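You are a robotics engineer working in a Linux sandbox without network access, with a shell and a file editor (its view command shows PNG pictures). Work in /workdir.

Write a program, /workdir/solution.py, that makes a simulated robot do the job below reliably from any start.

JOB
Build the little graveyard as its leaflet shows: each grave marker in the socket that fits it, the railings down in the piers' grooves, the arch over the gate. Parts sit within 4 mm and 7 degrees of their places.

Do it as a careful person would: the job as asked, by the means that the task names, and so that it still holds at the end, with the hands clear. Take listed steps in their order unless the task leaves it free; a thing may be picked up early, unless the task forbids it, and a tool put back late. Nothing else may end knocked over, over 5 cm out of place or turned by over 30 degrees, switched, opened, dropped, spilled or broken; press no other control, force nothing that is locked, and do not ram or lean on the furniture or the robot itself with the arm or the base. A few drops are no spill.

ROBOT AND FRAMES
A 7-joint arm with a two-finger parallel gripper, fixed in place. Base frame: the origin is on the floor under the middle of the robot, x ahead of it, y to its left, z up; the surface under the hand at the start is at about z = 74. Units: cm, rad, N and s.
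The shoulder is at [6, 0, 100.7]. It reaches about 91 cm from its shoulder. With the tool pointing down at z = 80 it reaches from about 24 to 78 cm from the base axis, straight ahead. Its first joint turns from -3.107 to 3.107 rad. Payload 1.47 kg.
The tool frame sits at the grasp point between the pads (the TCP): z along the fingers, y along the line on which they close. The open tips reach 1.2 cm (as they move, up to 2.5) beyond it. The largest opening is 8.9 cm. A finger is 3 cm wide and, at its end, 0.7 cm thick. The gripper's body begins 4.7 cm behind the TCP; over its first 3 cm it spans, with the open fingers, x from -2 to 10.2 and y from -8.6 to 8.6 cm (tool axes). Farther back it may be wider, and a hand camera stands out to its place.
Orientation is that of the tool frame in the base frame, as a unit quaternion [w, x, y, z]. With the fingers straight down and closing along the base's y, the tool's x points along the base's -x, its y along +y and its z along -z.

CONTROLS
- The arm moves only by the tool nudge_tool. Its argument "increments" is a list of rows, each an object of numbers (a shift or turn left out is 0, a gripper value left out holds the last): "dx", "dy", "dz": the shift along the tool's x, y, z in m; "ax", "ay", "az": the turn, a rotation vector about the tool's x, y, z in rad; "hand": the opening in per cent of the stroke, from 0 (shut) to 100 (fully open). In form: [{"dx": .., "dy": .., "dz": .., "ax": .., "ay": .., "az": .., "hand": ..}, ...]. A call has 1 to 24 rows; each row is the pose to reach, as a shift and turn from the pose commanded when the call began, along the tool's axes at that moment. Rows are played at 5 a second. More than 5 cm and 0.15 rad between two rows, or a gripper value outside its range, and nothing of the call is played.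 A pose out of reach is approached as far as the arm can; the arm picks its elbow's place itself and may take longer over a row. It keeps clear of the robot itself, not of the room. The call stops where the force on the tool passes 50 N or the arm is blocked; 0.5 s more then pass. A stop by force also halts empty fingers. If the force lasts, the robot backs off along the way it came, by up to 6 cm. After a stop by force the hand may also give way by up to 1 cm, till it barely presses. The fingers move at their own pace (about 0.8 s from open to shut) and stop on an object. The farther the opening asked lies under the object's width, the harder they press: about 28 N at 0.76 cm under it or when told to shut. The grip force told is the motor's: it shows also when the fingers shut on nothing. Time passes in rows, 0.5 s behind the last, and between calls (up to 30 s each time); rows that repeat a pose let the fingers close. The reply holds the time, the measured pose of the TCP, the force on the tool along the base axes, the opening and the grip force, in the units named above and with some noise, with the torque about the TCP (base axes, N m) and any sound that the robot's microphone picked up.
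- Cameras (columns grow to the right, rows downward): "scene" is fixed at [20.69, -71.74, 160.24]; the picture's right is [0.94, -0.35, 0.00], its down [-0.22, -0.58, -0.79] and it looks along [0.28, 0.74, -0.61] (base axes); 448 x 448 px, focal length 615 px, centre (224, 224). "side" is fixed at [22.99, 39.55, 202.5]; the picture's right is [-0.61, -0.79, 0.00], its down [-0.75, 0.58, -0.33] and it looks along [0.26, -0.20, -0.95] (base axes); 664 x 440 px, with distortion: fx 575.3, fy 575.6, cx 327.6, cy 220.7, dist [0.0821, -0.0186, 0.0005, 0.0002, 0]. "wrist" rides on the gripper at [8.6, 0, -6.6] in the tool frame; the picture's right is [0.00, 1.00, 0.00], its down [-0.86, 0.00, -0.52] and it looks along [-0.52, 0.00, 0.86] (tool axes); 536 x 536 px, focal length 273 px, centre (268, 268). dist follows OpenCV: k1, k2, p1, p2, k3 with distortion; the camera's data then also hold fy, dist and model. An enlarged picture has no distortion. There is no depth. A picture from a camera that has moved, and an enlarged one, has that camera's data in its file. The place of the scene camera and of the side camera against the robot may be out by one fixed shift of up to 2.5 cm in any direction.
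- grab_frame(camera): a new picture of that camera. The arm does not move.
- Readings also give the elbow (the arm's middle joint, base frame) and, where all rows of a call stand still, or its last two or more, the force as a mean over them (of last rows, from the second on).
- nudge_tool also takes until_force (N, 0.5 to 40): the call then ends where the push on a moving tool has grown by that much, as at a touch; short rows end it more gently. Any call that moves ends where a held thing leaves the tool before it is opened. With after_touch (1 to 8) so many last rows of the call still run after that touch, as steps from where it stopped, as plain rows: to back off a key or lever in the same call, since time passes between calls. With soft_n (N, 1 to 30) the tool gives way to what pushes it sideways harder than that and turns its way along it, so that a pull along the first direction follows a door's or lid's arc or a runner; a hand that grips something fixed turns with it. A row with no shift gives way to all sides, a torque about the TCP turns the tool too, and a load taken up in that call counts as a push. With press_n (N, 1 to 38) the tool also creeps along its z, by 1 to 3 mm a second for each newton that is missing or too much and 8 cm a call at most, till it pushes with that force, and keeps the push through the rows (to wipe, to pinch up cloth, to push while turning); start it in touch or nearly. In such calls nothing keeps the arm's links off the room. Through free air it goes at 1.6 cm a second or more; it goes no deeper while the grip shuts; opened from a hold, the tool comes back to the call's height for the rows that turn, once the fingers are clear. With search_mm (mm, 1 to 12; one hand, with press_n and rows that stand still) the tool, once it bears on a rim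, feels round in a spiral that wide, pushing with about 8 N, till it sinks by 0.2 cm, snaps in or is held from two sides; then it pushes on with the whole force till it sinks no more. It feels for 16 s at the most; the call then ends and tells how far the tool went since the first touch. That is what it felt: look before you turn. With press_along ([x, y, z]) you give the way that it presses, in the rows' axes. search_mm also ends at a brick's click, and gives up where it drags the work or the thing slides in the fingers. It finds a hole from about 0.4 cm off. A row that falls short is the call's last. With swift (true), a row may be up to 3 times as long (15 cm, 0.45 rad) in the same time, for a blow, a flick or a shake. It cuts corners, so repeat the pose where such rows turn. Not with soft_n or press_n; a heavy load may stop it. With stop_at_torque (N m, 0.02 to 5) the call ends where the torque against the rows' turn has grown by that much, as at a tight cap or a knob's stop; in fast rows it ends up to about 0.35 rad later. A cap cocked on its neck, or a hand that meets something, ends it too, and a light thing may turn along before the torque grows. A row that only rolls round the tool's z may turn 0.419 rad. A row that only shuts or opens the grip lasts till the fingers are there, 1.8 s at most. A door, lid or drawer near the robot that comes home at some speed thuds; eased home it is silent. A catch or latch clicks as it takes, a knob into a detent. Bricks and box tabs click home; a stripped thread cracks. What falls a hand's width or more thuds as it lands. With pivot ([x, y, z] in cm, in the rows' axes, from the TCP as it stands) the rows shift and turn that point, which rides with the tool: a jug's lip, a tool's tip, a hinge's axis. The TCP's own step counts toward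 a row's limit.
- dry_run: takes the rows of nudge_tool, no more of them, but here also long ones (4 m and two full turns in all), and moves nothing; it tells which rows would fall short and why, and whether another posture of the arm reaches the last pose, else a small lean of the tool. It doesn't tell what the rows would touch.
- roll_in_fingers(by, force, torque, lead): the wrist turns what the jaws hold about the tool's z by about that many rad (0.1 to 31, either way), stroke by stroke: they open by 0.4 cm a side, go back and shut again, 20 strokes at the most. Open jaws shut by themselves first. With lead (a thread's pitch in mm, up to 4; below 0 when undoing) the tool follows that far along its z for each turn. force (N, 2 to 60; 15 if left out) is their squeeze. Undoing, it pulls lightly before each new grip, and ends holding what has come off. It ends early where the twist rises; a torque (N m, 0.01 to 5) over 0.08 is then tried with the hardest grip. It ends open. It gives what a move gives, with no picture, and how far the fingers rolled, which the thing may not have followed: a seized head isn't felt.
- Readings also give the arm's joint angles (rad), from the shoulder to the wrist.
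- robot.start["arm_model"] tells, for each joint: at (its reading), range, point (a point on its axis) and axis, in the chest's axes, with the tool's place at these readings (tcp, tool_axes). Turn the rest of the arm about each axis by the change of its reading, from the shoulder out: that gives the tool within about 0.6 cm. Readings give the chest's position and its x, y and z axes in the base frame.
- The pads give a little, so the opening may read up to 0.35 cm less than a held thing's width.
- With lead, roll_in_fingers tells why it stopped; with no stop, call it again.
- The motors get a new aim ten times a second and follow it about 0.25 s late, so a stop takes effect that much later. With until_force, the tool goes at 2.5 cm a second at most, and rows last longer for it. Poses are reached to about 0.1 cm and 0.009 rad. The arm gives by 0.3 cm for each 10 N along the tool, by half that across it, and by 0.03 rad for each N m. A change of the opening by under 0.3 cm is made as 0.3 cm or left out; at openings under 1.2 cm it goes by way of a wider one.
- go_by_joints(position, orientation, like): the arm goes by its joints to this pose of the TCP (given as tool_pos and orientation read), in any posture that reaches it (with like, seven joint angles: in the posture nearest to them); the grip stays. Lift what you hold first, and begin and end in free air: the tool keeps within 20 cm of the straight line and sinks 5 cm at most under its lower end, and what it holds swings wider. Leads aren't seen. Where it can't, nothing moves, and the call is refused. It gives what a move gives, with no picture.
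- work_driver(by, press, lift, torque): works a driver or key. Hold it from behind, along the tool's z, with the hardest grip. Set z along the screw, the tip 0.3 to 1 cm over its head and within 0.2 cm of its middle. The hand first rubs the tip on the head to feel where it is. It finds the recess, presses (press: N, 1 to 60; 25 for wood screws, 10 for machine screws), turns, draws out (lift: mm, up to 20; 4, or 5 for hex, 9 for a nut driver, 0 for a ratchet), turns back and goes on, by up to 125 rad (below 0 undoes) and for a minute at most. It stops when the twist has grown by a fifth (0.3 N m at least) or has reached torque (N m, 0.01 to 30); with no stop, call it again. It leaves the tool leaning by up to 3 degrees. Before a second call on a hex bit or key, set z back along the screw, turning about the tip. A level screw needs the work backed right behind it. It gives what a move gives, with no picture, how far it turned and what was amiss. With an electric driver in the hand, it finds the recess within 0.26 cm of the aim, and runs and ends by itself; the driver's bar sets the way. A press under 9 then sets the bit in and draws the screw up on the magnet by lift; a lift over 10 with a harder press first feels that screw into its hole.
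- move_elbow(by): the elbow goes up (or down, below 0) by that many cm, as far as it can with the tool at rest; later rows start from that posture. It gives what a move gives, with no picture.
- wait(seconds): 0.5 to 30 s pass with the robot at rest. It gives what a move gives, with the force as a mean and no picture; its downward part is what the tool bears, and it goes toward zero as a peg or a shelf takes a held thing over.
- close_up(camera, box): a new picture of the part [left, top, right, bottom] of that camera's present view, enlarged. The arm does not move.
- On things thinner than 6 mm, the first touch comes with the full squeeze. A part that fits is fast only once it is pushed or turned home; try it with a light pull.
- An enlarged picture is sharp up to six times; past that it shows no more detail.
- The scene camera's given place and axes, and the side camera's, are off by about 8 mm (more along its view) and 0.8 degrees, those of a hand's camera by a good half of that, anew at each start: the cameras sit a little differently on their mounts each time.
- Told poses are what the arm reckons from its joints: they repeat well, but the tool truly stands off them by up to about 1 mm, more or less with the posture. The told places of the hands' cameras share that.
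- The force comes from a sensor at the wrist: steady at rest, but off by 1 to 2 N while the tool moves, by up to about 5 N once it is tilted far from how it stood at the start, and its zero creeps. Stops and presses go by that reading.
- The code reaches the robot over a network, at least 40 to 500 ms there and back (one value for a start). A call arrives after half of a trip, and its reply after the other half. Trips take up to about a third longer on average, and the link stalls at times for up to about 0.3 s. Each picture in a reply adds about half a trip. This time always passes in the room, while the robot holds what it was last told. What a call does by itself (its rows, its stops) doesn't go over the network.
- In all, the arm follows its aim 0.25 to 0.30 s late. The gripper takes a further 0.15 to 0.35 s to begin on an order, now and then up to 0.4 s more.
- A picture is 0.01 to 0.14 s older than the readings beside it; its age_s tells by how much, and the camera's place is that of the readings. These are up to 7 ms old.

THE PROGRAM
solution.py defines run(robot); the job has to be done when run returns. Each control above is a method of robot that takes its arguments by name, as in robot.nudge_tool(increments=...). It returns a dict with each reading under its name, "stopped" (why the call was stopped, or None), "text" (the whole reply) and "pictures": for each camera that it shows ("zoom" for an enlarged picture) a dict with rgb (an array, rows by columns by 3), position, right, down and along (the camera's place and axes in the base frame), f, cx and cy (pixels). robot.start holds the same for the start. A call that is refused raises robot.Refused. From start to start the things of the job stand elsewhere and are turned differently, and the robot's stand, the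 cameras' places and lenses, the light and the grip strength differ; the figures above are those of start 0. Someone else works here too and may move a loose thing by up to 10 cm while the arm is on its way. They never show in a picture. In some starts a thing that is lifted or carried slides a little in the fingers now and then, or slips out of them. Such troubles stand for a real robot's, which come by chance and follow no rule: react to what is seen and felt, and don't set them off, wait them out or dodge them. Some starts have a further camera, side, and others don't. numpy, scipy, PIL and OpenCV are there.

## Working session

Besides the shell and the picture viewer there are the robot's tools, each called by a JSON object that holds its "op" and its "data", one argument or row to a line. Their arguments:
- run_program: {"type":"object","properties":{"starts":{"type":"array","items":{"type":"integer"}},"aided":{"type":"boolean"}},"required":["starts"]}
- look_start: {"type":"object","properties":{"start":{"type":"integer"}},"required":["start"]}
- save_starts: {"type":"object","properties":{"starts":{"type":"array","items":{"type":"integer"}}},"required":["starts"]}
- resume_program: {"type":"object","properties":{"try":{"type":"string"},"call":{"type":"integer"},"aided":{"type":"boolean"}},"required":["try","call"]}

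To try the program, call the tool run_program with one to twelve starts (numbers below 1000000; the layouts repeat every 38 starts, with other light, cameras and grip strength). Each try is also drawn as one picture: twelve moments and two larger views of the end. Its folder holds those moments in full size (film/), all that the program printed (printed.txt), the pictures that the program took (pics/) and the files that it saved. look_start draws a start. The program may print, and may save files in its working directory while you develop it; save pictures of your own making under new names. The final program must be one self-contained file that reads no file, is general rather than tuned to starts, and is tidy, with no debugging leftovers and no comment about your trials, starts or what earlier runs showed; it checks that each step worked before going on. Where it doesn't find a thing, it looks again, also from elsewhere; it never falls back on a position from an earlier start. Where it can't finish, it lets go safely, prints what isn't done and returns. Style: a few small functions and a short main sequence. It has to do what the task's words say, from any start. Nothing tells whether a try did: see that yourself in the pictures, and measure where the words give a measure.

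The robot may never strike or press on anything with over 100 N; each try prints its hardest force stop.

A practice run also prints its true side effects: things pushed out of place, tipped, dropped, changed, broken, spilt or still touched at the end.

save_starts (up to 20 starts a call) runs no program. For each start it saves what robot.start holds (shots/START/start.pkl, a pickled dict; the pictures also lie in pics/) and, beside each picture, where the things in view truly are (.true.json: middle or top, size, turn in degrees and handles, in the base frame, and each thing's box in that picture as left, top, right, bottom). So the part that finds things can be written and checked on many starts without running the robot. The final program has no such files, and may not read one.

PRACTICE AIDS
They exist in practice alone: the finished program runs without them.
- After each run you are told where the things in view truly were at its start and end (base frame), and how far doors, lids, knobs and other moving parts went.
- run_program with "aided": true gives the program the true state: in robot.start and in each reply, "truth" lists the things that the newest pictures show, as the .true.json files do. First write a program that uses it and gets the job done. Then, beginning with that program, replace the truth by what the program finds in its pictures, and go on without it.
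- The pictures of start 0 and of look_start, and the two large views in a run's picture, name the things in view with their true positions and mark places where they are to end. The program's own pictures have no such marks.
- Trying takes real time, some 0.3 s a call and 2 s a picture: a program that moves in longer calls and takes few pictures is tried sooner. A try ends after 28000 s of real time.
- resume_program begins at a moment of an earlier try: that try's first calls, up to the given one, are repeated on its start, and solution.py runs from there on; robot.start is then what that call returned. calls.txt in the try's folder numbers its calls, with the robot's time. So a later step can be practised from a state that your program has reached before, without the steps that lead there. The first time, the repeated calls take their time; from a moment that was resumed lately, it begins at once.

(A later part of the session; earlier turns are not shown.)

```bash
cd /workdir; ls; ls src runs; cat build.sh; wc -l src/*.py dev_*.py; cat src/a_geometry.py src/b_kit.py
```

```text
base.py
build.sh
cal0.npy
cal0.py
core.py
dev_log.py
dev_run1.py
dev_truth.py
fix.py
geo.py
grip.py
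lg.py
meas.py
mont.py
o1.txt
o2.txt
off.txt
pics
runs
shots
show.sh
solution.py
src
start0
t0.py
t1.py
t2.py
t3.py
t4.py
t5.py
t6.py
t7.py
t8.py
tab.py
tab.txt
tail.sh
v
runs:
002_start1
004_start0
005_start0
006_start0
007_start0
008_start0
009_start0
010_start1
010_start2
010_start3
010_start4
010_start5
010_start6

src:
a_geometry.py
b_kit.py
c_hand.py
d_picture.py
e_arm.py
f_plan.py
h_work.py
#!/bin/bash
# usage: build.sh [tail files]   -> solution.py ; core.py is always the clean program
cd /workdir; cat src/[a-z]_*.py > core.py; cat core.py "$@" > solution.py
  164 src/a_geometry.py
  158 src/b_kit.py
   67 src/c_hand.py
  146 src/d_picture.py
   80 src/e_arm.py
   91 src/f_plan.py
   73 src/h_work.py
   51 dev_log.py
   24 dev_run1.py
   17 dev_truth.py
  871 total
"""Builds the little graveyard in the order of its leaflet.

Every part is known as a set of convex solids. The wrist camera finds the parts by colour and
outline, and measures them by laying their edges onto those in enlarged pictures. Grasps are
chosen for reach and clearance, and each part is aimed by sight and pushed home by feel.
Lengths are in cm, and a pose is a 4 x 4 matrix.
"""
import heapq
from dataclasses import dataclass, replace
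from functools import lru_cache
from itertools import product, zip_longest

import cv2
import numpy as np
from numpy.linalg import inv, norm
from scipy.spatial import ConvexHull
from scipy.spatial.transform import Rotation


class Trouble(Exception):
    """A step did not work out."""


# ---------------------------------------------------------------- geometry

UP = np.array([0.0, 0.0, 1.0])


def pose(shift=(0, 0, 0), turn=(0, 0, 0)):
    matrix = np.eye(4)
    matrix[:3, :3] = Rotation.from_rotvec(turn).as_matrix()
    matrix[:3, 3] = shift
    return matrix


def upright(x, y, z, yaw=0.0):
    return pose((x, y, z), yaw * UP)


def raised(matrix, height):
    return pose(height * UP) @ matrix


def turn_of(matrix):
    return Rotation.from_matrix(matrix[:3, :3]).as_rotvec()


def apply(matrix, points):
    return np.asarray(points, float) @ matrix[:3, :3].T + matrix[:3, 3]


def unit(vectors):
    return vectors / np.maximum(norm(vectors, axis=-1, keepdims=True), 1e-9)


def rect(width, depth, x=0.0, y=0.0):
    return np.array([(-1, -1), (1, -1), (1, 1), (-1, 1)]) * (width / 2, depth / 2) + (x, y)


def polygon(radius, corners, x=0.0, y=0.0):
    angles = np.arange(corners) * 2 * np.pi / corners
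    return np.c_[x + radius * np.cos(angles), y + radius * np.sin(angles)]


def stack(*levels):
    """The corners of a solid, from pairs of an outline and its height."""
    return np.vstack([np.c_[outline, np.full(len(outline), z)] for outline, z in levels])


def block(width, depth, bottom, top, x=0.0, y=0.0, bevel=0.0):
    outline = rect(width, depth, x, y)
    cap = rect(width - 2 * bevel, depth - 2 * bevel, x, y)
    return stack((outline, bottom), (outline, top - bevel), (cap, top))


def slab(profile, thickness):
    return np.array([(x, side * thickness / 2, z) for x, z in profile for side in (-1, 1)])


def hull_edges(hull):
    """Yields both ends of each edge of a convex solid and the normals of its two faces."""
    normals = hull.equations[:, :3]
    for face, neighbours in enumerate(hull.neighbors):
        for other in neighbours[neighbours > face]:
            if normals[face] @ normals[other] < 0.9995:
                ends = np.intersect1d(hull.simplices[face], hull.simplices[other])
                yield *hull.points[ends], normals[face], normals[other]


class Shape:
    """Convex solids with points along their edges; marks are outlines drawn at z = 0."""

    def __init__(self, solids, marks=(), step=0.15):
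        hulls = [ConvexHull(solid) for solid in solids]
        faces = [np.unique(hull.equations.round(5), axis=0) for hull in hulls]
        self.planes = np.array([np.resize(f, (max(map(len, faces)), 4)) for f in faces])
        self.corners = np.vstack(solids)
        self.centre = (self.corners.min(0) + self.corners.max(0)) / 2
        self.radius = norm(self.corners - self.centre, axis=1).max()
        edges = [edge for hull in hulls for edge in hull_edges(hull)]
        for mark in marks:
            ends = stack((mark, 0))
            edges += [(a, b, UP, -UP) for a, b in zip(ends, np.roll(ends, 1, 0))]
        samples = []
        for a, b, first, second in edges:
            count = max(1, round(norm(b - a) / step))
            samples += [(a + (b - a) * (i + 0.5) / count, unit(b - a), first, second)
                        for i in range(count)]
        samples = np.array(samples)
        touching = (self.distances(samples[:, 0]) < 0.02).sum(1)
        self.points, self.along, *self.normals = samples[touching <= 1].transpose(1, 0, 2)

    def distances(self, points):
        """How far each point lies outside each solid (at least; below zero inside)."""
        return (self.planes[..., :3] @ points.T + self.planes[..., 3:]).max(1).T

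    def hides(self, eye, points):
        outside = (self.planes[..., :3] @ eye + self.planes[..., 3] + 0.01)[..., None]
        rate = self.planes[..., :3] @ (points - eye).T
        crossing = -outside / np.where(abs(rate) < 1e-9, 1e-9, rate)
        enter = np.where(rate < -1e-9, crossing, 0).max(1)
        leave = np.where(rate < -1e-9, 1, crossing).min(1)
        return ((enter > 0) & (enter < np.minimum(leave, 1))).any(0)

    def outline(self, eye):
        """Tells which edge points show from eye: the silhouette and the sharp creases."""
        first, second = [(normal * unit(eye - self.points)).sum(1) for normal in self.normals]
        sharp = (self.normals[0] * self.normals[1]).sum(1) < 0.8
        shown = ((first > 0) != (second > 0)) | (sharp & (np.minimum(first, second) > 0.1))
        shown[shown] = ~self.hides(eye, self.points[shown])
        return shown


@dataclass(eq=False)
class Thing:
    shape: Shape
    pose: np.ndarray

    @property
    def centre(self):
        return apply(self.pose, self.shape.centre)

    @property
    def corners(self):
        return apply(self.pose, self.shape.corners)

    def hides(self, eye, points):
        rays = unit(points - eye)
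        near = norm(np.cross(rays, self.centre - eye), axis=1) < self.shape.radius
        local = inv(self.pose)
        near[near] = self.shape.hides(apply(local, eye), apply(local, points[near]))
        return near

    def gap(self, other):
        """The clearance between two things, counted up to 1 cm."""
        least = 1.0
        for a, b in ((self, other), (other, self)):
            points = apply(inv(b.pose) @ a.pose, a.shape.points)
            low, high = b.shape.corners.min(0) - 1, b.shape.corners.max(0) + 1
            near = points[((points > low) & (points < high)).all(1)]
            least = b.shape.distances(near).min(initial=least)
        return least


# ---------------------------------------------------------------- the kit
# A part's origin lies where it rests once it is built in, with x along its broad side.
# The ground's origin is the middle of its top, with x along the fence and y toward the graves.

PEG = 1.6
BOARD_TOP, TABLE_TOP = -2.2, -3.1
FENCE_Y, GRAVE_Y = -5.2, 4.2
SIDES = (-1, 1)


def peg(outline, length=PEG):
    tip = outline - 0.14 * unit(outline - outline.mean(0))
    return stack((tip, -length), (outline, 0.1 - length), (outline, 0))


def cross_shape():
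    return Shape([peg(rect(1.5, 1.1)), block(2.2, 1.6, 0, 0.8, bevel=0.2),
                  block(1.2, 1.0, 0.7, 6.6), block(4.0, 0.9, 4.08, 5.1)])


def obelisk_shape():
    plinth = [(1.5, 0), (1.5, 1.15), (1.3, 1.3)]
    shaft = [(1.12, 1.2), (0.8, 7.0), (0.05, 8.2)]
    return Shape([peg(polygon(0.9, 6))]
                 + [stack(*[(polygon(r, 6), z) for r, z in part]) for part in (plinth, shaft)])


def headstone_shape():
    top = polygon(1.8, 20, 0, 3.4)[:11]
    return Shape([peg(rect(2.6, 0.9)), slab([(-1.8, 0), (1.8, 0), *top], 1.2)])


def pier_shape(height, top):
    cheeks = [block(2.0, 0.71, 0, height, 0, side * 0.645, bevel=0.12) for side in SIDES]
    return Shape([peg(rect(1.2, 1.2)), block(0.95, 0.8, 0, height - 0.03), top, *cheeks])


def ball(radius, z):
    angles = np.linspace(-1.3, 1.3, 6)
    return stack(*[(polygon(radius * np.cos(a), 10), z + radius * np.sin(a)) for a in angles])


def fence_solids(width, height, bars):
    solids = [block(width - 0.6, 0.46, z, z + 0.33) for z in (0.26, height - 1.54)]
    for x in (0.3 - width / 2, width / 2 - 0.3):
        post, end = rect(0.6, 0.5, x), rect(0.4, 0.3, x)
        solids += [stack((end, 0), (post, 0.1), (post, height - 0.1), (end, height))]
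    for x in np.linspace(0.3 - width / 2, width / 2 - 0.3, bars + 2)[1:-1]:
        head, tip = rect(0.5, 0.46, x), rect(0.12, 0.1, x)
        solids += [block(0.25, 0.44, 0.4, height - 0.55, x),
                   stack((head, height - 0.6), (head, height + 0.11), (tip, height + 0.31))]
    return solids


def gate_shape():
    pegs = [peg(polygon(0.26, 12, side * 2.05), 1.2) for side in SIDES]
    return Shape(fence_solids(4.7, 6.2, 3) + pegs)


def arch_shape():
    rings = [polygon(radius, 18)[:10] * (1, 0.85) + (0, 1.3) for radius in (2.8, 4.4)]
    stones = [slab(np.vstack([ring[i:i + 2] for ring in rings]), 1.4) for i in range(9)]
    feet = [block(2.0, 2.0, 0, 1.3, side * 3.6, bevel=0.12) for side in SIDES]
    wing = np.array([(0, 4.9), (0.7, 5.05), (1.35, 5.33), (1.55, 5.78), (1.3, 6.27), (0.8, 6.38), (0, 5.6)])
    bat = [slab(wing * (side, 1), 0.37) for side in SIDES] + [block(0.5, 0.36, 5.2, 6.05)]
    return Shape(stones + feet + bat)


def ground_shape():
    sockets = [rect(1.25, 1.25, side * x, FENCE_Y) for x in (3.6, 11.2) for side in SIDES]
    sockets += [polygon(0.28, 8, side * 2.05, FENCE_Y) for side in SIDES]
    sockets += [rect(2.65, 0.95, -7.8, GRAVE_Y), polygon(0.93, 6, 0, GRAVE_Y),
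                rect(1.55, 1.15, 7.8, GRAVE_Y)]
    mounds = [rect(2.6, 4.2, side * 7.8, 0.4) for side in SIDES]
    return Shape([block(26, 16, BOARD_TOP, 0)], sockets + mounds, step=0.3)


@dataclass(eq=False)
class Kind:
    name: str
    shape: Shape
    symmetry: int   # so many turns about z look the same
    places: list    # where it is built in: x, y, z on the ground
    holders: list   # where the board has a holder for it: x, y, yaw
    entries: list   # the heights above its place at which it meets a guide
    grips: list     # the fingers' closing direction, the width there, and the point x, y, z

    @property
    def foot(self):
        return -self.shape.corners[:, 2].min()


ACROSS, LENGTHWISE = np.pi / 2, 0.0
CROSS = Kind("cross", cross_shape(), 2, [(7.8, GRAVE_Y, 0)], [(22.5, -4.5, 0)], [PEG],
             [(ACROSS, 1.0, (0, 0, 4.7)), (LENGTHWISE, 4.0, (0, 0, 4.6))])
OBELISK = Kind("obelisk", obelisk_shape(), 6, [(0, GRAVE_Y, 0)], [(-19.5, 4.5, np.pi / 6)], [PEG],
               [(ACROSS + k * np.pi / 3, 1.7, (0, 0, 5.0)) for k in range(3)])
HEADSTONE = Kind("headstone", headstone_shape(), 2, [(-7.8, GRAVE_Y, 0)], [(27.5, 4.0, ACROSS)], [PEG],
                 [(ACROSS, 1.2, (0, 0, 3.4)), (LENGTHWISE, 3.6, (0, 0, 2.8))])
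TALL_PIER = Kind("tall pier", pier_shape(8.5, block(0.8, 0.8, 8.4, 9.3, bevel=0.15)), 2,
                 [(side * 3.6, FENCE_Y, 0) for side in SIDES], [(-28.5, 5, ACROSS), (18.5, 4.5, 0)], [PEG],
                 [(ACROSS, 2.0, (0, 0, 6.8)), (LENGTHWISE, 2.0, (0, 0, 6.8))])
SHORT_PIER = Kind("short pier", pier_shape(5.8, ball(0.48, 6.2)), 2,
                  [(side * 11.2, FENCE_Y, 0) for side in SIDES], [(-28, -4, ACROSS), (-20.5, -4.5, 0)], [PEG],
                  [(ACROSS, 2.0, (0, 0, 4.3)), (LENGTHWISE, 2.0, (0, 0, 4.3))])
RAILING = Kind("railing", Shape(fence_solids(6.5, 5.0, 5)), 2,
               [(side * 7.4, FENCE_Y, 0) for side in SIDES], [(-21.5, 13.5, 0), (-9.5, 13.5, 0)], [8.5, 5.8],
               [(ACROSS, 0.5, (x, 0, 3.9)) for x in (0, -0.6, 0.6)])
GATE = Kind("gate", gate_shape(), 2, [(0, FENCE_Y, 0)], [(1.5, 13.5, 0)], [8.5, 1.2],
            [(ACROSS, 0.5, (0, 0, 4.9))])
ARCH = Kind("arch", arch_shape(), 2, [(0, FENCE_Y, 8.5)], [], [0.8],
            [(ACROSS, 1.4, (x, 0, z)) for x, z in ((0, 4.4), (-1.4, 4.2), (1.4, 4.2))])
STEPS = [(CROSS, OBELISK, HEADSTONE), (TALL_PIER,), (SHORT_PIER,), (RAILING,), (GATE,), (ARCH,)]
KINDS = [kind for step in STEPS for kind in step]


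def holder_solid(kind, x, y, yaw):
    foot = kind.shape.corners[kind.shape.corners[:, 2] < 0.5 - kind.foot]
    width, depth, _ = np.ptp(foot, axis=0) + 1.1
    return apply(upright(x, y, BOARD_TOP, yaw), block(width, depth, 0, 1.2))


GROUND = ground_shape()
BOARD = Shape([block(66, 30, TABLE_TOP, BOARD_TOP, 0, 6)]
              + [holder_solid(kind, *holder) for kind in KINDS for holder in kind.holders], step=0.5)
TABLE = Shape([block(200, 90, TABLE_TOP - 3, TABLE_TOP)], step=50)
LEAFLET = Shape([stack((rect(42, 19.5, 0, 33), TABLE_TOP), (rect(42, 5, 0, 40.3), 23.7))], step=0.5)


@dataclass(eq=False)
class Part(Thing):
    kind: Kind
    built: bool = False


class Scene:
    def __init__(self, ground):
        self.ground, self.parts = ground, []

    def things(self, without=None):
        fixed = [Thing(shape, self.ground.pose) for shape in (BOARD, TABLE, LEAFLET)]
        return [self.ground, *fixed, *(part for part in self.parts if part is not without)]

    def at(self, x, y, z, yaw=0.0):
        return self.ground.pose @ upright(x, y, z, yaw)

    def holds(self, part):
        """Tells whether the part stands in a holder or a socket."""
        spots = [holder for kind in KINDS for holder in kind.holders] + part.kind.places
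        return part.pose[2, 2] > 0.95 and any(norm((self.at(x, y, 0) - part.pose)[:2, 3]) < 0.5 for x, y, _ in spots)

    def free_places(self, kind):
        built = [part.pose for part in self.parts if part.built and part.kind is kind]
        places = [self.at(*place) for place in kind.places]
        return [place for place in places if all(norm((place - taken)[:3, 3]) > 1 for taken in built)]
```

```bash
cd /workdir; cat src/c_hand.py src/d_picture.py src/e_arm.py
```

```text
# ---------------------------------------------------------------- the hand and its reach

STROKE = 8.9
SHOULDER = np.array([6.0, 0.0, 100.7])
DOWN = pose(turn=(0, np.pi, 0))


def tip_reach(opening):
    """How far the fingertips reach beyond the TCP."""
    return np.sqrt(5.5 ** 2 - (opening / 2 - 0.9) ** 2) - 3.0


@lru_cache(None)
def hand_shape(opening):
    solids = [stack((rect(4.4, 9.8), -4.7), (rect(7.6, 9.8), -14)), block(8, 8, -26, -14),
              block(2.4, 3.4, -12.8, -8.2, -4.7), block(3.8, 2.8, -10, -6.7, 9.2)]
    tip = tip_reach(opening)
    for side in SIDES:
        def layer(thickness, back):
            return rect(3.0, thickness, 0, side * (opening + thickness) / 2), tip - back
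        solids += [stack(layer(0.7, 0), layer(0.7, 4)), stack(layer(1.2, 1.6), layer(1.2, 4)),
                   stack(layer(1.8, 3.9), layer(4.2, 6.4), layer(4.2, 8))]
    return Shape(solids, step=0.4)


def hand_at(tool, opening):
    return Thing(hand_shape(round(opening, 1)), tool)


def bearing(point):
    return np.arctan2(point[1] - SHOULDER[1], point[0] - SHOULDER[0])


def tool_pose(point, lean=(0, 0, 0), roll=0.0):
    """A tool pose by its lean from straight down and its roll, which is about the last joint's angle."""
    return pose(point, lean) @ pose(turn=(bearing(point) - roll - np.pi) * UP) @ DOWN


def lean_and_roll(tool):
    lean = unit(np.cross(-UP, tool[:3, 2])) * np.arccos(np.clip(-tool[2, 2], -1, 1))
    x, y, _ = apply(pose(turn=-lean), tool[:3, 0])
    return lean, (bearing(tool[:3, 3]) - np.arctan2(y, x) + np.pi) % (2 * np.pi) - np.pi


def spare_reach(tool):
    """By how much the arm could still stretch at this pose."""
    wrist = tool[:3, 3] - 24.7 * tool[:3, 2] - SHOULDER
    axial = wrist @ tool[:3, 2]
    return 64.9 - np.hypot(axial, norm(wrist - axial * tool[:3, 2]) - 7.6)


def within_reach(tool):
    """The pose drawn toward the shoulder as far as the reach asks."""
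    while spare_reach(tool) < 0.8:
        tool = pose(0.3 * unit((SHOULDER - tool[:3, 3]) * (1, 1, 0))) @ tool
    return tool


def path(start, goal, step):
    """Poses on the straight way to goal, turning the way round that the wrist allows."""
    ends = [np.r_[tool[:3, 3], np.hstack(lean_and_roll(tool))] for tool in (start, goal)]
    way = ends[1] - ends[0]
    turn = norm(way[3:6]) + abs(way[6]) + norm(way[:2]) / 25
    count = int(max(norm(way[:3]) / step, turn / 0.13)) + 1
    return [tool_pose(at[:3], at[3:6], at[6]) for at in np.linspace(*ends, count + 1)[1:]]


# ---------------------------------------------------------------- pictures

def camera_pose(data):
    axes = Rotation.from_matrix(np.c_[data["right"], data["down"], data["along"]])
    return pose(data["position"], axes.as_rotvec())


def sample(image, pixels, how=cv2.INTER_LINEAR):
    """The image's values at rows by columns of pixel positions."""
    return cv2.remap(image, pixels.astype(np.float32), None, how)


class Picture:
    """A picture of the wrist camera, taken where the arm now stands."""

    def __init__(self, data, arm):
        self.arm, self.tool, self.focal = arm, arm.pose, data["f"]
        self.middle = np.array([data["cx"], data["cy"]]) - 0.5
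        self.hand = hand_at(self.tool, arm.opening)
        self.rgb = cv2.GaussianBlur(data["rgb"].astype(np.float32), (0, 0), 0.8)
        light = (cv2.GaussianBlur(self.rgb, (0, 0), 5) + 10) ** 0.6
        dx, dy = [cv2.Sobel(self.rgb, -1, i, 1 - i) / light for i in (1, 0)]
        self.slopes = np.dstack([(dx * dx - dy * dy).sum(2), 2 * (dx * dy).sum(2)])
        self.grain = np.sqrt(np.median(norm(self.slopes, axis=2)))

    @property
    def pose(self):
        return self.tool @ self.arm.mount

    def project(self, points):
        local = apply(inv(self.pose), points)
        return local[..., :2] / np.maximum(local[..., 2:], 1e-3) * self.focal + self.middle

    def rays(self, pixels):
        return np.c_[(pixels - self.middle) / self.focal, np.ones(len(pixels))] @ self.pose[:3, :3].T

    def shows(self, points, others=()):
        """Tells which points lie in the picture and are hidden neither by the hand nor by others."""
        pixels = self.project(points)
        shown = ((pixels > 4) & (pixels < np.array(self.rgb.shape[1::-1]) - 5)).all(1)
        for thing in (self.hand, *others):
            shown[shown] = ~thing.hides(self.pose[:3, 3], points[shown])
        return shown

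    def outline(self, thing, others=()):
        """The thing's edge points that show here, and the edges' directions in the picture."""
        shape = thing.shape
        shown = shape.outline(apply(inv(thing.pose), self.pose[:3, 3]))
        points, ahead = [apply(thing.pose, (shape.points + k * shape.along)[shown]) for k in (0, 0.01)]
        shown = self.shows(points, [other for other in others if other is not thing])
        return points[shown], unit(self.project(ahead[shown]) - self.project(points[shown]))

    def match(self, thing, others, reach):
        """Looks for an edge within reach of each point of the thing's outline.

        Returns the points, the normals of the planes through the camera and the edges found,
        how clear those edges are, and the size of a pixel at each point.
        """
        points, tangents = self.outline(thing, others)
        if not len(points):
            return points, points, np.zeros(0), np.zeros(0)
        pixel = (points - self.pose[:3, 3]) @ self.pose[:3, 2] / self.focal
        span = max(2.0, reach / pixel.mean())
        steps = np.arange(-int(span) - 1, int(span) + 1.1, 0.5)
        pixels, normals = self.project(points), tangents[:, ::-1] * (1, -1)
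        slopes = sample(self.slopes, pixels[:, None] + steps[:, None] * normals[:, None], cv2.INTER_CUBIC)
        strength = np.sqrt(np.maximum((slopes * doubled(normals)[:, None]).sum(2), 0))
        before, middle, after = strength[:, :-2], strength[:, 1:-1], strength[:, 2:]
        merit = np.sqrt(middle) * np.exp(-(steps[1:-1] / span) ** 2) * (middle >= np.maximum(before, after))
        best = np.arange(len(points)), merit.argmax(1)
        bend = np.minimum(before + after - 2 * middle, -1e-9)[best]
        offset = steps[1:-1][best[1]] + np.clip((before - after)[best] / bend / 4, -0.5, 0.5)
        found = pixels + offset[:, None] * normals
        clear = np.clip(middle[best] * (merit[best] > 0) / self.grain / 2 - 0.75, 0, 1)
        return points, unit(np.cross(self.rays(found), self.rays(found + tangents))), clear, pixel


def doubled(normals):
    """Directions at twice their angle, so that an edge and its reverse are the same."""
    x, y = normals[..., 0], normals[..., 1]
    return np.stack([x * x - y * y, 2 * x * y], -1)


def lever_rows(frame, points, planes):
    """How the points' distances from their planes change as frame shifts and turns."""
    return np.c_[planes, np.cross(points - frame[:3, 3], planes)] @ np.kron(np.eye(2), frame[:3, :3])


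def fit(things, pictures, others, frame, spread, reach=0.2, mount_spread=(1e-5,) * 6):
    """Moves the things as one, and with mount_spread the camera, till their edges lie on the pictures'.

    spread tells how far they may shift along and turn about the axes of frame.
    Returns the share of their outline that was found.
    """
    arm = pictures[0].arm
    relative, mount = [inv(frame) @ thing.pose for thing in things], arm.mount
    stiffness = np.diag(1 / np.square([*spread, *mount_spread]))
    change = np.zeros(12)
    for span in np.geomspace(reach, 0.05, 7):
        found = []
        for picture, thing in product(pictures, things):
            points, planes, clear, pixel = picture.match(thing, others, span)
            rows = np.c_[lever_rows(frame, points, planes), -lever_rows(picture.pose, points, planes)]
            found.append((rows, ((points - picture.pose[:3, 3]) * planes).sum(1), clear, pixel))
        rows, misses, clear, pixel = map(np.concatenate, zip(*found))
        noise, step = np.maximum(span / 3, 0.6 * pixel), np.zeros(12)
        for _ in range(4):
            weighted = rows.T * clear / (noise ** 2 + (misses + rows @ step) ** 2) / 4
            step = -np.linalg.solve(weighted @ rows + stiffness, weighted @ misses + stiffness @ change)
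        change += step
        for thing, place in zip(things, relative):
            thing.pose = frame @ pose(change[:3], change[3:6]) @ place
        arm.mount = mount @ pose(change[6:9], change[9:])
    return (clear * (abs(misses + rows @ step) < np.maximum(0.04, pixel))).sum() / max(len(clear), 40)


def scan(thing, pictures, others, frame, moves, blur):
    """Gives the thing that one of the moves (poses in frame) which best lays its outline on edges."""
    moves = frame @ moves @ inv(frame)
    scores, count = np.zeros(len(moves)), 0
    for picture in pictures:
        points, tangents = picture.outline(thing, others)
        if len(points) < 10:
            continue
        every = 1 + len(points) // 120
        points, tangents = points[::every], tangents[::every]
        edges = picture.slopes / (norm(picture.slopes, axis=2, keepdims=True) + (4 * picture.grain) ** 2)
        pixels = max(0.5, blur * picture.focal / norm(thing.centre - picture.pose[:3, 3]))
        edges = cv2.GaussianBlur(edges.astype(np.float32), (0, 0), pixels)
        moved = points @ moves[:, :3, :3].transpose(0, 2, 1) + moves[:, None, :3, 3]
        scores -= (sample(edges, picture.project(moved)) * doubled(tangents)).sum((1, 2))
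        count += len(points)
    thing.pose = moves[scores.argmax()] @ thing.pose
    return scores.max() / max(count, 60)


def grid(**spans):
    """All poses made of the given shifts x, y, z and turns a, b, c, each as a limit and a step."""
    axes = [np.arange(-round(spans[k][0] / spans[k][1]), round(spans[k][0] / spans[k][1]) + 1) * spans[k][1]
            if k in spans else [0.0] for k in "xyzabc"]
    moves = np.array(list(product(*axes)))
    matrices = np.tile(np.eye(4), (len(moves), 1, 1))
    matrices[:, :3, :3], matrices[:, :3, 3] = Rotation.from_rotvec(moves[:, 3:]).as_matrix(), moves[:, :3]
    return matrices


# ---------------------------------------------------------------- the arm

class Arm:
    def __init__(self, robot):
        self.robot = robot
        self.read(robot.start)
        self.mount = inv(self.pose) @ camera_pose(robot.start["pictures"]["wrist"])

    def read(self, reply):
        w, x, y, z = reply["orientation"]
        self.pose = pose(reply["tool_pos"], Rotation.from_quat([x, y, z, w]).as_rotvec())
        self.opening, self.force = max(0.0, reply["width"]), np.array(reply["wrist_force"])
        self.joints = reply["joint angles"]
        return reply

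    def rows(self, poses, **more):
        moves = [inv(self.pose) @ goal for goal in poses]
        return [dict(zip(("dx", "dy", "dz", "ax", "ay", "az"), map(float, (*m[:3, 3] / 100, *turn_of(m)))), **more)
                for m in moves]

    def nudge(self, goals, step, opening=None, rest=0, **options):
        """Goes through the goals; returns why the arm stopped, if it did."""
        poses = [p for a, b in zip((self.pose, *goals), goals) for p in path(a, b, step)]
        poses += poses[-1:] * rest
        more = {} if opening is None else {"hand": float(min(100, 100 * opening / STROKE))}
        for first in range(0, len(poses), 24):
            rows = self.rows(poses[first:first + 24], **more)
            stopped = self.read(self.robot.nudge_tool(increments=rows, **options))["stopped"]
            if stopped:
                return stopped

    def move(self, *goals, opening=None):
        """Goes through the goals in free air."""
        stopped = self.nudge(goals, 3.5, opening, rest=2)
        if stopped or norm((self.pose - goals[-1])[:3, 3]) > 0.6:
            raise Trouble(f"a move fell short: {stopped or 'out of reach'}")

    def settle(self, goal):
        """Goes to a pose close by as exactly as the joints allow."""
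        for _ in range(4):
            if norm((self.pose - goal)[:2, 3]) < 0.035 and norm(turn_of(inv(self.pose) @ goal)) < 0.006:
                return
            self.move(goal)

    def feel(self, *goals, force=6.0, step=0.5):
        """Goes through the goals till something pushes back; tells whether it did."""
        return bool(self.nudge(goals, step, until_force=force))

    def grip(self, opening):
        self.nudge([self.pose], 1, opening, rest=4)

    def unwind(self, goal):
        """Goes to a pose in free air with the elbow straight up."""
        x, y, z, w = map(float, Rotation.from_matrix(goal[:3, :3]).as_quat())
        like = [float(bearing(goal[:3, 3])), 0, 0, 1.9, 0, 1.2, float(lean_and_roll(goal)[1])]
        try:
            self.read(self.robot.go_by_joints(position=goal[:3, 3].tolist(), orientation=[w, x, y, z], like=like))
        except self.robot.Refused:
            pass
        self.move(goal)

    def can_follow(self, *goals):
        poses = [p for a, b in zip((self.pose, *goals), goals) for p in path(a, b, 99)[::-1][::8][::-1]]
        try:
            return "would fall short" not in self.robot.dry_run(increments=self.rows(poses))
        except self.robot.Refused:
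            return True

    def look(self, points=None, margin=1.0):
        """A picture of the wrist camera, enlarged to show the points with a margin."""
        box = [48, 0, 488, 440]
        if points is not None:
            local = apply(inv(self.pose @ self.mount), points)
            pixels = np.clip(local[:, :2] / np.maximum(local[:, 2:], 1) * 273 + 268, 0, 536)
            size = int(np.clip(np.ptp(pixels, axis=0).max() + 2 * margin * 273 / local[:, 2].mean(), 90, 500))
            left, top = np.clip((pixels.min(0) + pixels.max(0) - size) / 2, 0, 536 - size).astype(int).tolist()
            box = [left, top, left + size, top + size]
        return Picture(self.robot.close_up(camera="wrist", box=box)["pictures"]["zoom"], self)
```

```bash
cd /workdir; cat src/f_plan.py src/h_work.py; cat dev_truth.py dev_log.py dev_run1.py lg.py show.sh tail.sh mont.py
```

```text
# ---------------------------------------------------------------- planning

TILTS = np.radians([0, -12, 12, -25, 25, -45, 45, -60, 60])
LEANS = np.radians([0, -10, 10, -20, 20])
PAD_SPOTS = [(0.0, 1.0), (-0.9, 0.55), (0.9, 0.55)]
CARRY_HEIGHT = 11.0


@dataclass
class Plan:
    hold: np.ndarray    # the tool's pose in the frame of the held part
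    width: float
    lean: float         # by so much the closing fingers tip the part
    goal: np.ndarray

    @property
    def opening(self):
        return min(STROKE, self.width + 1.4 + 5 * abs(self.lean))

    def pick_pose(self, part):
        pads = pose((tip_reach(self.width) - 1) * UP)
        return part.pose @ self.hold @ pads @ pose(turn=(self.lean, 0, 0)) @ inv(pads)


def grasps(kind):
    """Yields each way to hold a part: the tool's pose in its frame, the width, and a cost."""
    for rank, (direction, width, point) in enumerate(kind.grips):
        for flip, tilt, (aside, depth) in product((0, np.pi), TILTS, PAD_SPOTS):
            frame = pose(point, (direction - ACROSS + flip) * UP) @ pose(turn=(0, tilt, 0)) @ DOWN
            cost = 0.2 * rank * (kind is not OBELISK) + 2 * abs(tilt) + 0.6 * abs(aside)
            yield frame @ pose((aside, 0, depth - tip_reach(width))), width, cost


def way_out(scene, tool, held=None):
    """Poses from tool up to the carrying height: along the fingers, or straight up with a held part."""
    lowest = tool[2, 3] - 2.5 if held is None else held.corners[:, 2].min()
    rise = max(3.0, scene.ground.pose[2, 3] + CARRY_HEIGHT - lowest)
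    direction = UP if held else -tool[:3, 2] / max(-tool[2, 2], 0.7)
    return [within_reach(pose(height * direction) @ tool) for height in np.linspace(0, rise, int(rise / 1.5) + 2)]


def clearance(movers, obstacles):
    return min(mover.gap(obstacle) for mover in movers for obstacle in obstacles)


def room(scene, part, place, tool, plan):
    """The least clearance on the ways to and from tool, with the part standing at place and with it held."""
    others, held = scene.things(part), Thing(part.shape, tool @ inv(plan.hold))
    loose = [other for other in scene.parts if other is not part and not other.built]
    least = 1.0
    for empty, loaded in zip_longest(way_out(scene, tool), way_out(scene, tool, held)):
        if empty is not None:
            least = min(least, clearance([hand_at(empty, plan.opening)], [Thing(part.shape, place), *others]))
        if loaded is not None:
            least = min(least, clearance([hand_at(loaded, plan.width)], others),
                        clearance([Thing(part.shape, loaded @ inv(plan.hold))], [others[3], *loose]) + 0.3)
        if least < 0.2:
            break
    return least


def strain(tool):
    """A cost for nearing the limits of the arm."""
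    lean, roll = lean_and_roll(tool)
    if spare_reach(tool) < 0.8 or abs(roll) > 2.75 or norm(lean) > 0.95:
        return np.inf
    return 0.2 * max(0, 2.5 - spare_reach(tool)) + max(0, abs(roll) - 2.0) + max(0, norm(lean) - 0.5)


def plans(scene, part, goals):
    """Yields the ways to bring the part to one of the goals, the best first."""
    turns = [upright(0, 0, 0, 2 * np.pi * k / part.kind.symmetry) for k in range(part.kind.symmetry)]
    leans = LEANS[:1] if scene.holds(part) else LEANS
    queue = []
    for (hold, width, cost), lean in product(grasps(part.kind), leans):
        cost += 4 * abs(lean) + strain(Plan(hold, width, lean, None).pick_pose(part))
        for goal, turn in product(goals if cost < np.inf else [], turns):
            queue.append((cost + strain(goal @ turn @ hold), len(queue), False, Plan(hold, width, lean, goal @ turn)))
    queue = sorted(entry for entry in queue if entry[0] < np.inf)
    while queue:
        cost, number, checked, plan = heapq.heappop(queue)
        if checked:
            yield plan
            continue
        least = room(scene, part, part.pose, plan.pick_pose(part), plan)
        if least > 0.2:
            least = min(least, room(scene, part, plan.goal, plan.goal @ plan.hold, replace(plan, lean=0)))
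        if least > 0.2:
            heapq.heappush(queue, (cost + 4 * max(0, 0.65 - least), number, True, plan))


# ---------------------------------------------------------------- the work

def confirm(arm, scene, part, slack):
    """Measures a resting part in a new picture; it may be off by slack."""
    pictures, others = [arm.look(part.corners, 1 + slack)], scene.things()
    moves = grid(x=(slack, slack / 8), y=(slack, slack / 8), c=(slack / 4, slack / 16))
    scan(part, pictures, others, pose(part.centre), moves, slack / 10)
    if fit([part], pictures, others, pose(part.centre), (0.3, 0.3, 0.04, 0.006, 0.006, 0.05), 0.1) < 0.55:
        raise Trouble(f"the {part.kind.name} is not where it was")


def pick(arm, scene, part, plan):
    arm.move(way_out(scene, arm.pose)[-1], way_out(scene, plan.pick_pose(part))[-1], opening=plan.opening)
    confirm(arm, scene, part, 0.6)
    way = way_out(scene, plan.pick_pose(part))
    arm.settle(way[-1])
    if arm.feel(*way[::-1], step=0.5):
        raise Trouble(f"the fingers met something at the {part.kind.name}")
    confirm(arm, scene, part, 0.2)
    arm.settle(plan.pick_pose(part))
    arm.grip(0)
    if abs(arm.opening + 0.1 - plan.width) > 0.3:
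        raise Trouble(f"the {part.kind.name} was not gripped")
    part.pose = arm.pose @ inv(plan.hold)
    arm.move(*way_out(scene, arm.pose, part))


def sight(arm, scene, part, plan, slack):
    """Measures how the part sits in the fingers; returns the picture."""
    part.pose = arm.pose @ inv(plan.hold)
    picture = arm.look(part.corners, 1.5)
    part.pose = picture.tool @ inv(plan.hold)
    pads, others = picture.tool @ pose((tip_reach(plan.width) - 1) * UP), scene.things()
    scan(part, [picture], others, pads, grid(x=(slack, 0.05), z=(slack, 0.05), b=(slack / 4, 0.015)), 0.03)
    if fit([part], [picture], others, pads, (0.2, 0.04, 0.2, 0.006, 0.04, 0.01), 0.1) < 0.5:
        raise Trouble(f"the {part.kind.name} does not show in the fingers")
    plan.hold = inv(part.pose) @ picture.tool
    return picture


def aim(arm, scene, part, plan):
    """The part's goal as it shows from here, free of the arm's own error."""
    picture = sight(arm, scene, part, plan, 0.15)
    site = [Thing(thing.shape, thing.pose) for thing in (scene.ground, *(p for p in scene.parts if p.built))]
    fit(site, [picture], [part, *site], plan.goal, (0.1, 0.1, 0.02, 0.001, 0.001, 0.002), 0.15)
    return site[0].pose @ inv(scene.ground.pose) @ plan.goal


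def enter(arm, scene, part, plan, entry):
    """Leads the part into the guide that it meets at that height; returns its goal."""
    goal = plan.goal
    for attempt in range(4):
        arm.feel(raised(goal, entry + 0.4) @ plan.hold, step=0.5)
        goal = aim(arm, scene, part, plan)
        arm.settle(raised(goal, entry + 0.3) @ plan.hold)
        if not arm.feel(raised(goal, entry - 0.6) @ plan.hold, force=8, step=0.1):
            return goal
    raise Trouble(f"the {part.kind.name} does not go in")


def put(arm, scene, part, plan):
    arm.move(way_out(scene, plan.goal @ plan.hold, Thing(part.shape, plan.goal))[-1])
    sight(arm, scene, part, plan, 0.6)
    for entry in part.kind.entries:
        goal = enter(arm, scene, part, plan, entry)
    arm.feel(raised(goal, 0.5) @ plan.hold, force=10, step=0.3)
    arm.feel(raised(goal, -0.8) @ plan.hold, force=10, step=0.1)
    arm.grip(plan.width + 1.0)
    part.pose, part.built = plan.goal, True
    arm.move(*way_out(scene, arm.pose))
    confirm(arm, scene, part, 0.2)




NAMES={'grave cross':CROSS,'pointed obelisk':OBELISK,'round headstone':HEADSTONE,'tall gate pier':TALL_PIER,'short corner pier':SHORT_PIER,'fence railing':RAILING,'graveyard gate':GATE,'gate arch':ARCH}
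def true_scene(th):
    g=[t for t in th if 'ground' in t['name']]
    if g: c=g[0]['centre']
    else:
        c=[t for t in th if 'graveyard gate' in t['name']][0]['centre']; c=[c[0]-13.5,c[1]+1.5]
    sc=Scene(Thing(GROUND,upright(c[0]+.1,c[1],77.15,-np.pi/2)))
    seen=set()
    for t in th:
        if t['name'] in NAMES and NAMES[t['name']] in (CROSS,OBELISK,HEADSTONE,ARCH) and t['name'] not in seen:
            k=NAMES[t['name']]; seen.add(t['name'])
            sc.parts.append(Part(k.shape,upright(t['centre'][0]+.1,t['centre'][1],t['foot_top_z'][0]+.05+k.foot,np.radians(t['yaw'])),k))
    for k in (TALL_PIER,SHORT_PIER,RAILING,GATE):
        for x,y,a in k.holders: sc.parts.append(Part(k.shape,sc.at(x,y,BOARD_TOP+k.foot,a),k))
    return sc


import os, pickle, time
_N=[0]; _fit=fit; _LOG=[]
def _overlay(pic,things,others):
    im=cv2.resize(np.clip(pic.raw,0,255).astype(np.uint8)[...,::-1],None,fx=1.5,fy=1.5,interpolation=cv2.INTER_CUBIC)
    for t in things:
        pts,_=pic.outline(t,others)
        for u,v in (pic.project(pts)+.5)*1.5-.5: cv2.circle(im,(int(u*16),int(v*16)),16,(0,0,255) if isinstance(t,Part) else (0,255,255),-1,cv2.LINE_AA,4)
    return im
def fit(things,pictures,others,frame,spread,*a,**k):
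    import inspect
    who=inspect.stack()[1].function
    before=things[0].pose.copy()
    r=_fit(things,pictures,others,frame,spread,*a,**k)
    d=inv(frame)@things[0].pose@inv(before)@frame
    name=things[0].kind.name if isinstance(things[0],Part) else 'site'
    _N[0]+=1
    print(f'   fit#{_N[0]} {who} {name} share {r:.2f} d {d[:3,3].round(2)} {np.degrees(turn_of(d)).round(1)} at {things[0].pose[:3,3].round(2)}')
    if _SAVE:
        cv2.imwrite(f'dbg_{_N[0]:03d}_{who}_{name.replace(" ","")}.jpg',_overlay(pictures[-1],things,others),[1,80])
    return r
_SAVE=True
_pinit=Picture.__init__
def _pi(self,data,arm):
    _pinit(self,data,arm); self.raw=data['rgb']
    import inspect
    _LOG.append(dict(tool=arm.pose,opening=arm.opening,mount=arm.mount,who=[f.function for f in inspect.stack()[2:6]],n=_N[0],t=arm.t,data={k:(cv2.imencode('.png',v)[1] if k=='rgb' else v) for k,v in data.items()}))
Picture.__init__=_pi
_nudge=Arm.nudge
def _nu(self,goals,step,opening=None,rest=0,**o):
    r=_nudge(self,goals,step,opening,rest,**o)
    e=(self.pose-goals[-1])[:3,3]
    print(f'  t{self.t:.0f} nudge step {step} op {opening} {o} -> {self.pose[:3,3].round(2)} err {e.round(2)} rot {np.degrees(norm(turn_of(inv(self.pose)@goals[-1]))):.1f} F {self.force.round(1)} w {self.opening:.2f} q3 {self.joints[2]:.2f} q7 {self.joints[6]:.2f} {(r or "").replace("the force on the tool changed by as much as was asked; the commanded pose now lies on the row\'s line, as far along as the tool got","TOUCH")} {self.snd}')
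    return r
Arm.nudge=_nu
_read=Arm.read
def _re(self,reply):
    self.t=reply.get('t',0); self.snd={k:v for k,v in reply.items() if k not in ('t','tool_pos','orientation','wrist_force','ft_torque','width','grasp_force','joint angles','elbow','chest position','chest axes','text','stopped','pictures','truth','arm_model') and 'mean' not in k and 'joints allow' not in k and 'stopped in' not in k} or ''
    return _read(self,reply)
Arm.read=_re
_sight=sight
def sight(arm,scene,part,plan,slack):
    h=plan.hold.copy()
    try: return _sight(arm,scene,part,plan,slack)
    finally:
        d=inv(plan.hold)@h; d=inv(h)@plan.hold
        print('   slide',(-d[:3,3]).round(2),np.degrees(-turn_of(d)).round(1))

def dump():
    pickle.dump(_LOG,open('log.pkl','wb')); print('-'*1400)


def run(robot):
    arm=Arm(robot); th=list(robot.start['truth'])
    sc=true_scene(th)
    g=sc.ground; pics=[]
    for i,(x,y,z,yaw) in enumerate([(-20,0,22,np.pi),(0,6,22,np.pi/2),(20,0,22,0),(0,0,14,0),(0,2,14,np.pi/2),(0,0,14,np.pi)]):
        tool=within_reach(sc.at(x,y,z,yaw+np.pi)@DOWN@pose(turn=[(0,0,0),(0,0,0),(0,0,0),(0,-.4,0),(0.3,0,0),(0,.3,0)][i]))
        arm.unwind(raised(tool,4)) if i==0 else None
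        arm.move(tool,opening=8.9); pics.append(arm.look(g.corners))
    before=g.pose.copy()
    fit([g],pics,[],pose(g.centre),(1,1,.3,.001,.001,.05),.8,mount_spread=(.5,.5,.5,.01,.01,.01))
    fit([g],pics,[],pose(g.centre),(1,1,.3,.001,.001,.05),.15,mount_spread=(.5,.5,.5,.01,.01,.01))
    print('mount',arm.mount[:3,3],turn_of(arm.mount))
    for p in sc.parts: p.pose=g.pose@inv(before)@p.pose
    for k in KINDS:
        for p in [p for p in sc.parts if p.kind is k]:
            pl=next(plans(sc,p,sc.free_places(k)),None)
            print('==',k.name,p.pose[:3,3].round(1),'w',pl.width,'lean',pl.lean,'tilt',np.degrees(np.arccos(np.clip(-pl.hold[2,2],-1,1))).round())
            try:
                pick(arm,sc,p,pl); put(arm,sc,p,pl)
            except Trouble as e:
                print('TROUBLE',e); r=robot.grab_frame(camera='scene'); print([t for t in r['truth'] if NAMES.get(t['name']) is k]); return dump()
    dump()
import pickle,cv2,numpy as np
import core
from core import *
np.set_printoptions(suppress=True,linewidth=170)
class FArm:
    def __init__(s): s.mount=None
def load(run):
    L=pickle.load(open(f'/workdir/runs/{run}/log.pkl','rb'))
    return L
def pic(l,arm=None):
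    if arm is None: arm=FArm(); arm.mount=l['mount']
    arm.pose,arm.opening=l['tool'],l['opening']
    d=dict(l['data']); d['rgb']=cv2.imdecode(d['rgb'],1)
    p=Picture(d,arm); p.raw=d['rgb']; return p
def view(p,things=(),others=(),gamma=1.,k=2,r=1.):
    im=(255*(p.raw[...,::-1]/255.)**gamma).astype(np.uint8)
    im=cv2.resize(im,None,fx=k,fy=k,interpolation=cv2.INTER_CUBIC)
    for t in things:
        pts,_=p.outline(t,others)
        for u,v in (p.project(pts)+.5)*k-.5: cv2.circle(im,(int(u*16),int(v*16)),int(16*r),(0,0,255),-1,cv2.LINE_AA,4)
    return im
#!/bin/bash
grep -v -e '^---' $1/printed.txt | grep -e '==' -e TOUCH -e 'slide' -e mount -e 'op 0' -e 'stopped' -e 'aim site' -e confirm -e TROUBLE -e '^\[' -e sound | sed 's/nudge step//; s/{.until_force.: \([0-9.]*\)}/uf\1/; s/op None//; s/q3.*q7 [-0-9.]*//' | cut -c1-${2:-150}
#!/bin/bash
# tail.sh run pattern nlines
grep -v -e '^---' $1/printed.txt | grep -A${3:-60} -m${4:-1} -e "$2" | sed 's/nudge step//; s/{.until_force.: \([0-9.]*\)}/uf\1/; s/op None//; s/q3.*q7 [-0-9.]*//; s/ {} / /' | cut -c1-140
import sys,cv2,numpy as np
def mont(files,out,cols=4,size=None,labels=None):
    ims=[cv2.imread(f) if isinstance(f,str) else f for f in files]
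    if size: ims=[cv2.resize(i,(size,int(size*i.shape[0]/i.shape[1])),interpolation=cv2.INTER_AREA if size<i.shape[1] else cv2.INTER_CUBIC) for i in ims]
    h=max(i.shape[0] for i in ims);w=max(i.shape[1] for i in ims)
    rows=(len(ims)+cols-1)//cols
    M=np.zeros((rows*h,cols*w,3),np.uint8)
    for k,i in enumerate(ims):
        r,c=divmod(k,cols);M[r*h:r*h+i.shape[0],c*w:c*w+i.shape[1]]=i
        if labels: cv2.putText(M,str(labels[k]),(c*w+4,r*h+18),0,0.6,(0,255,255),2)
    cv2.imwrite(out,M)
if __name__=='__main__':
    out,cols,size=sys.argv[1:4]
    fs=sys.argv[4:]
    mont(fs,out,int(cols),int(size) or None,[f.split('/')[-1][:-4] for f in fs])
```

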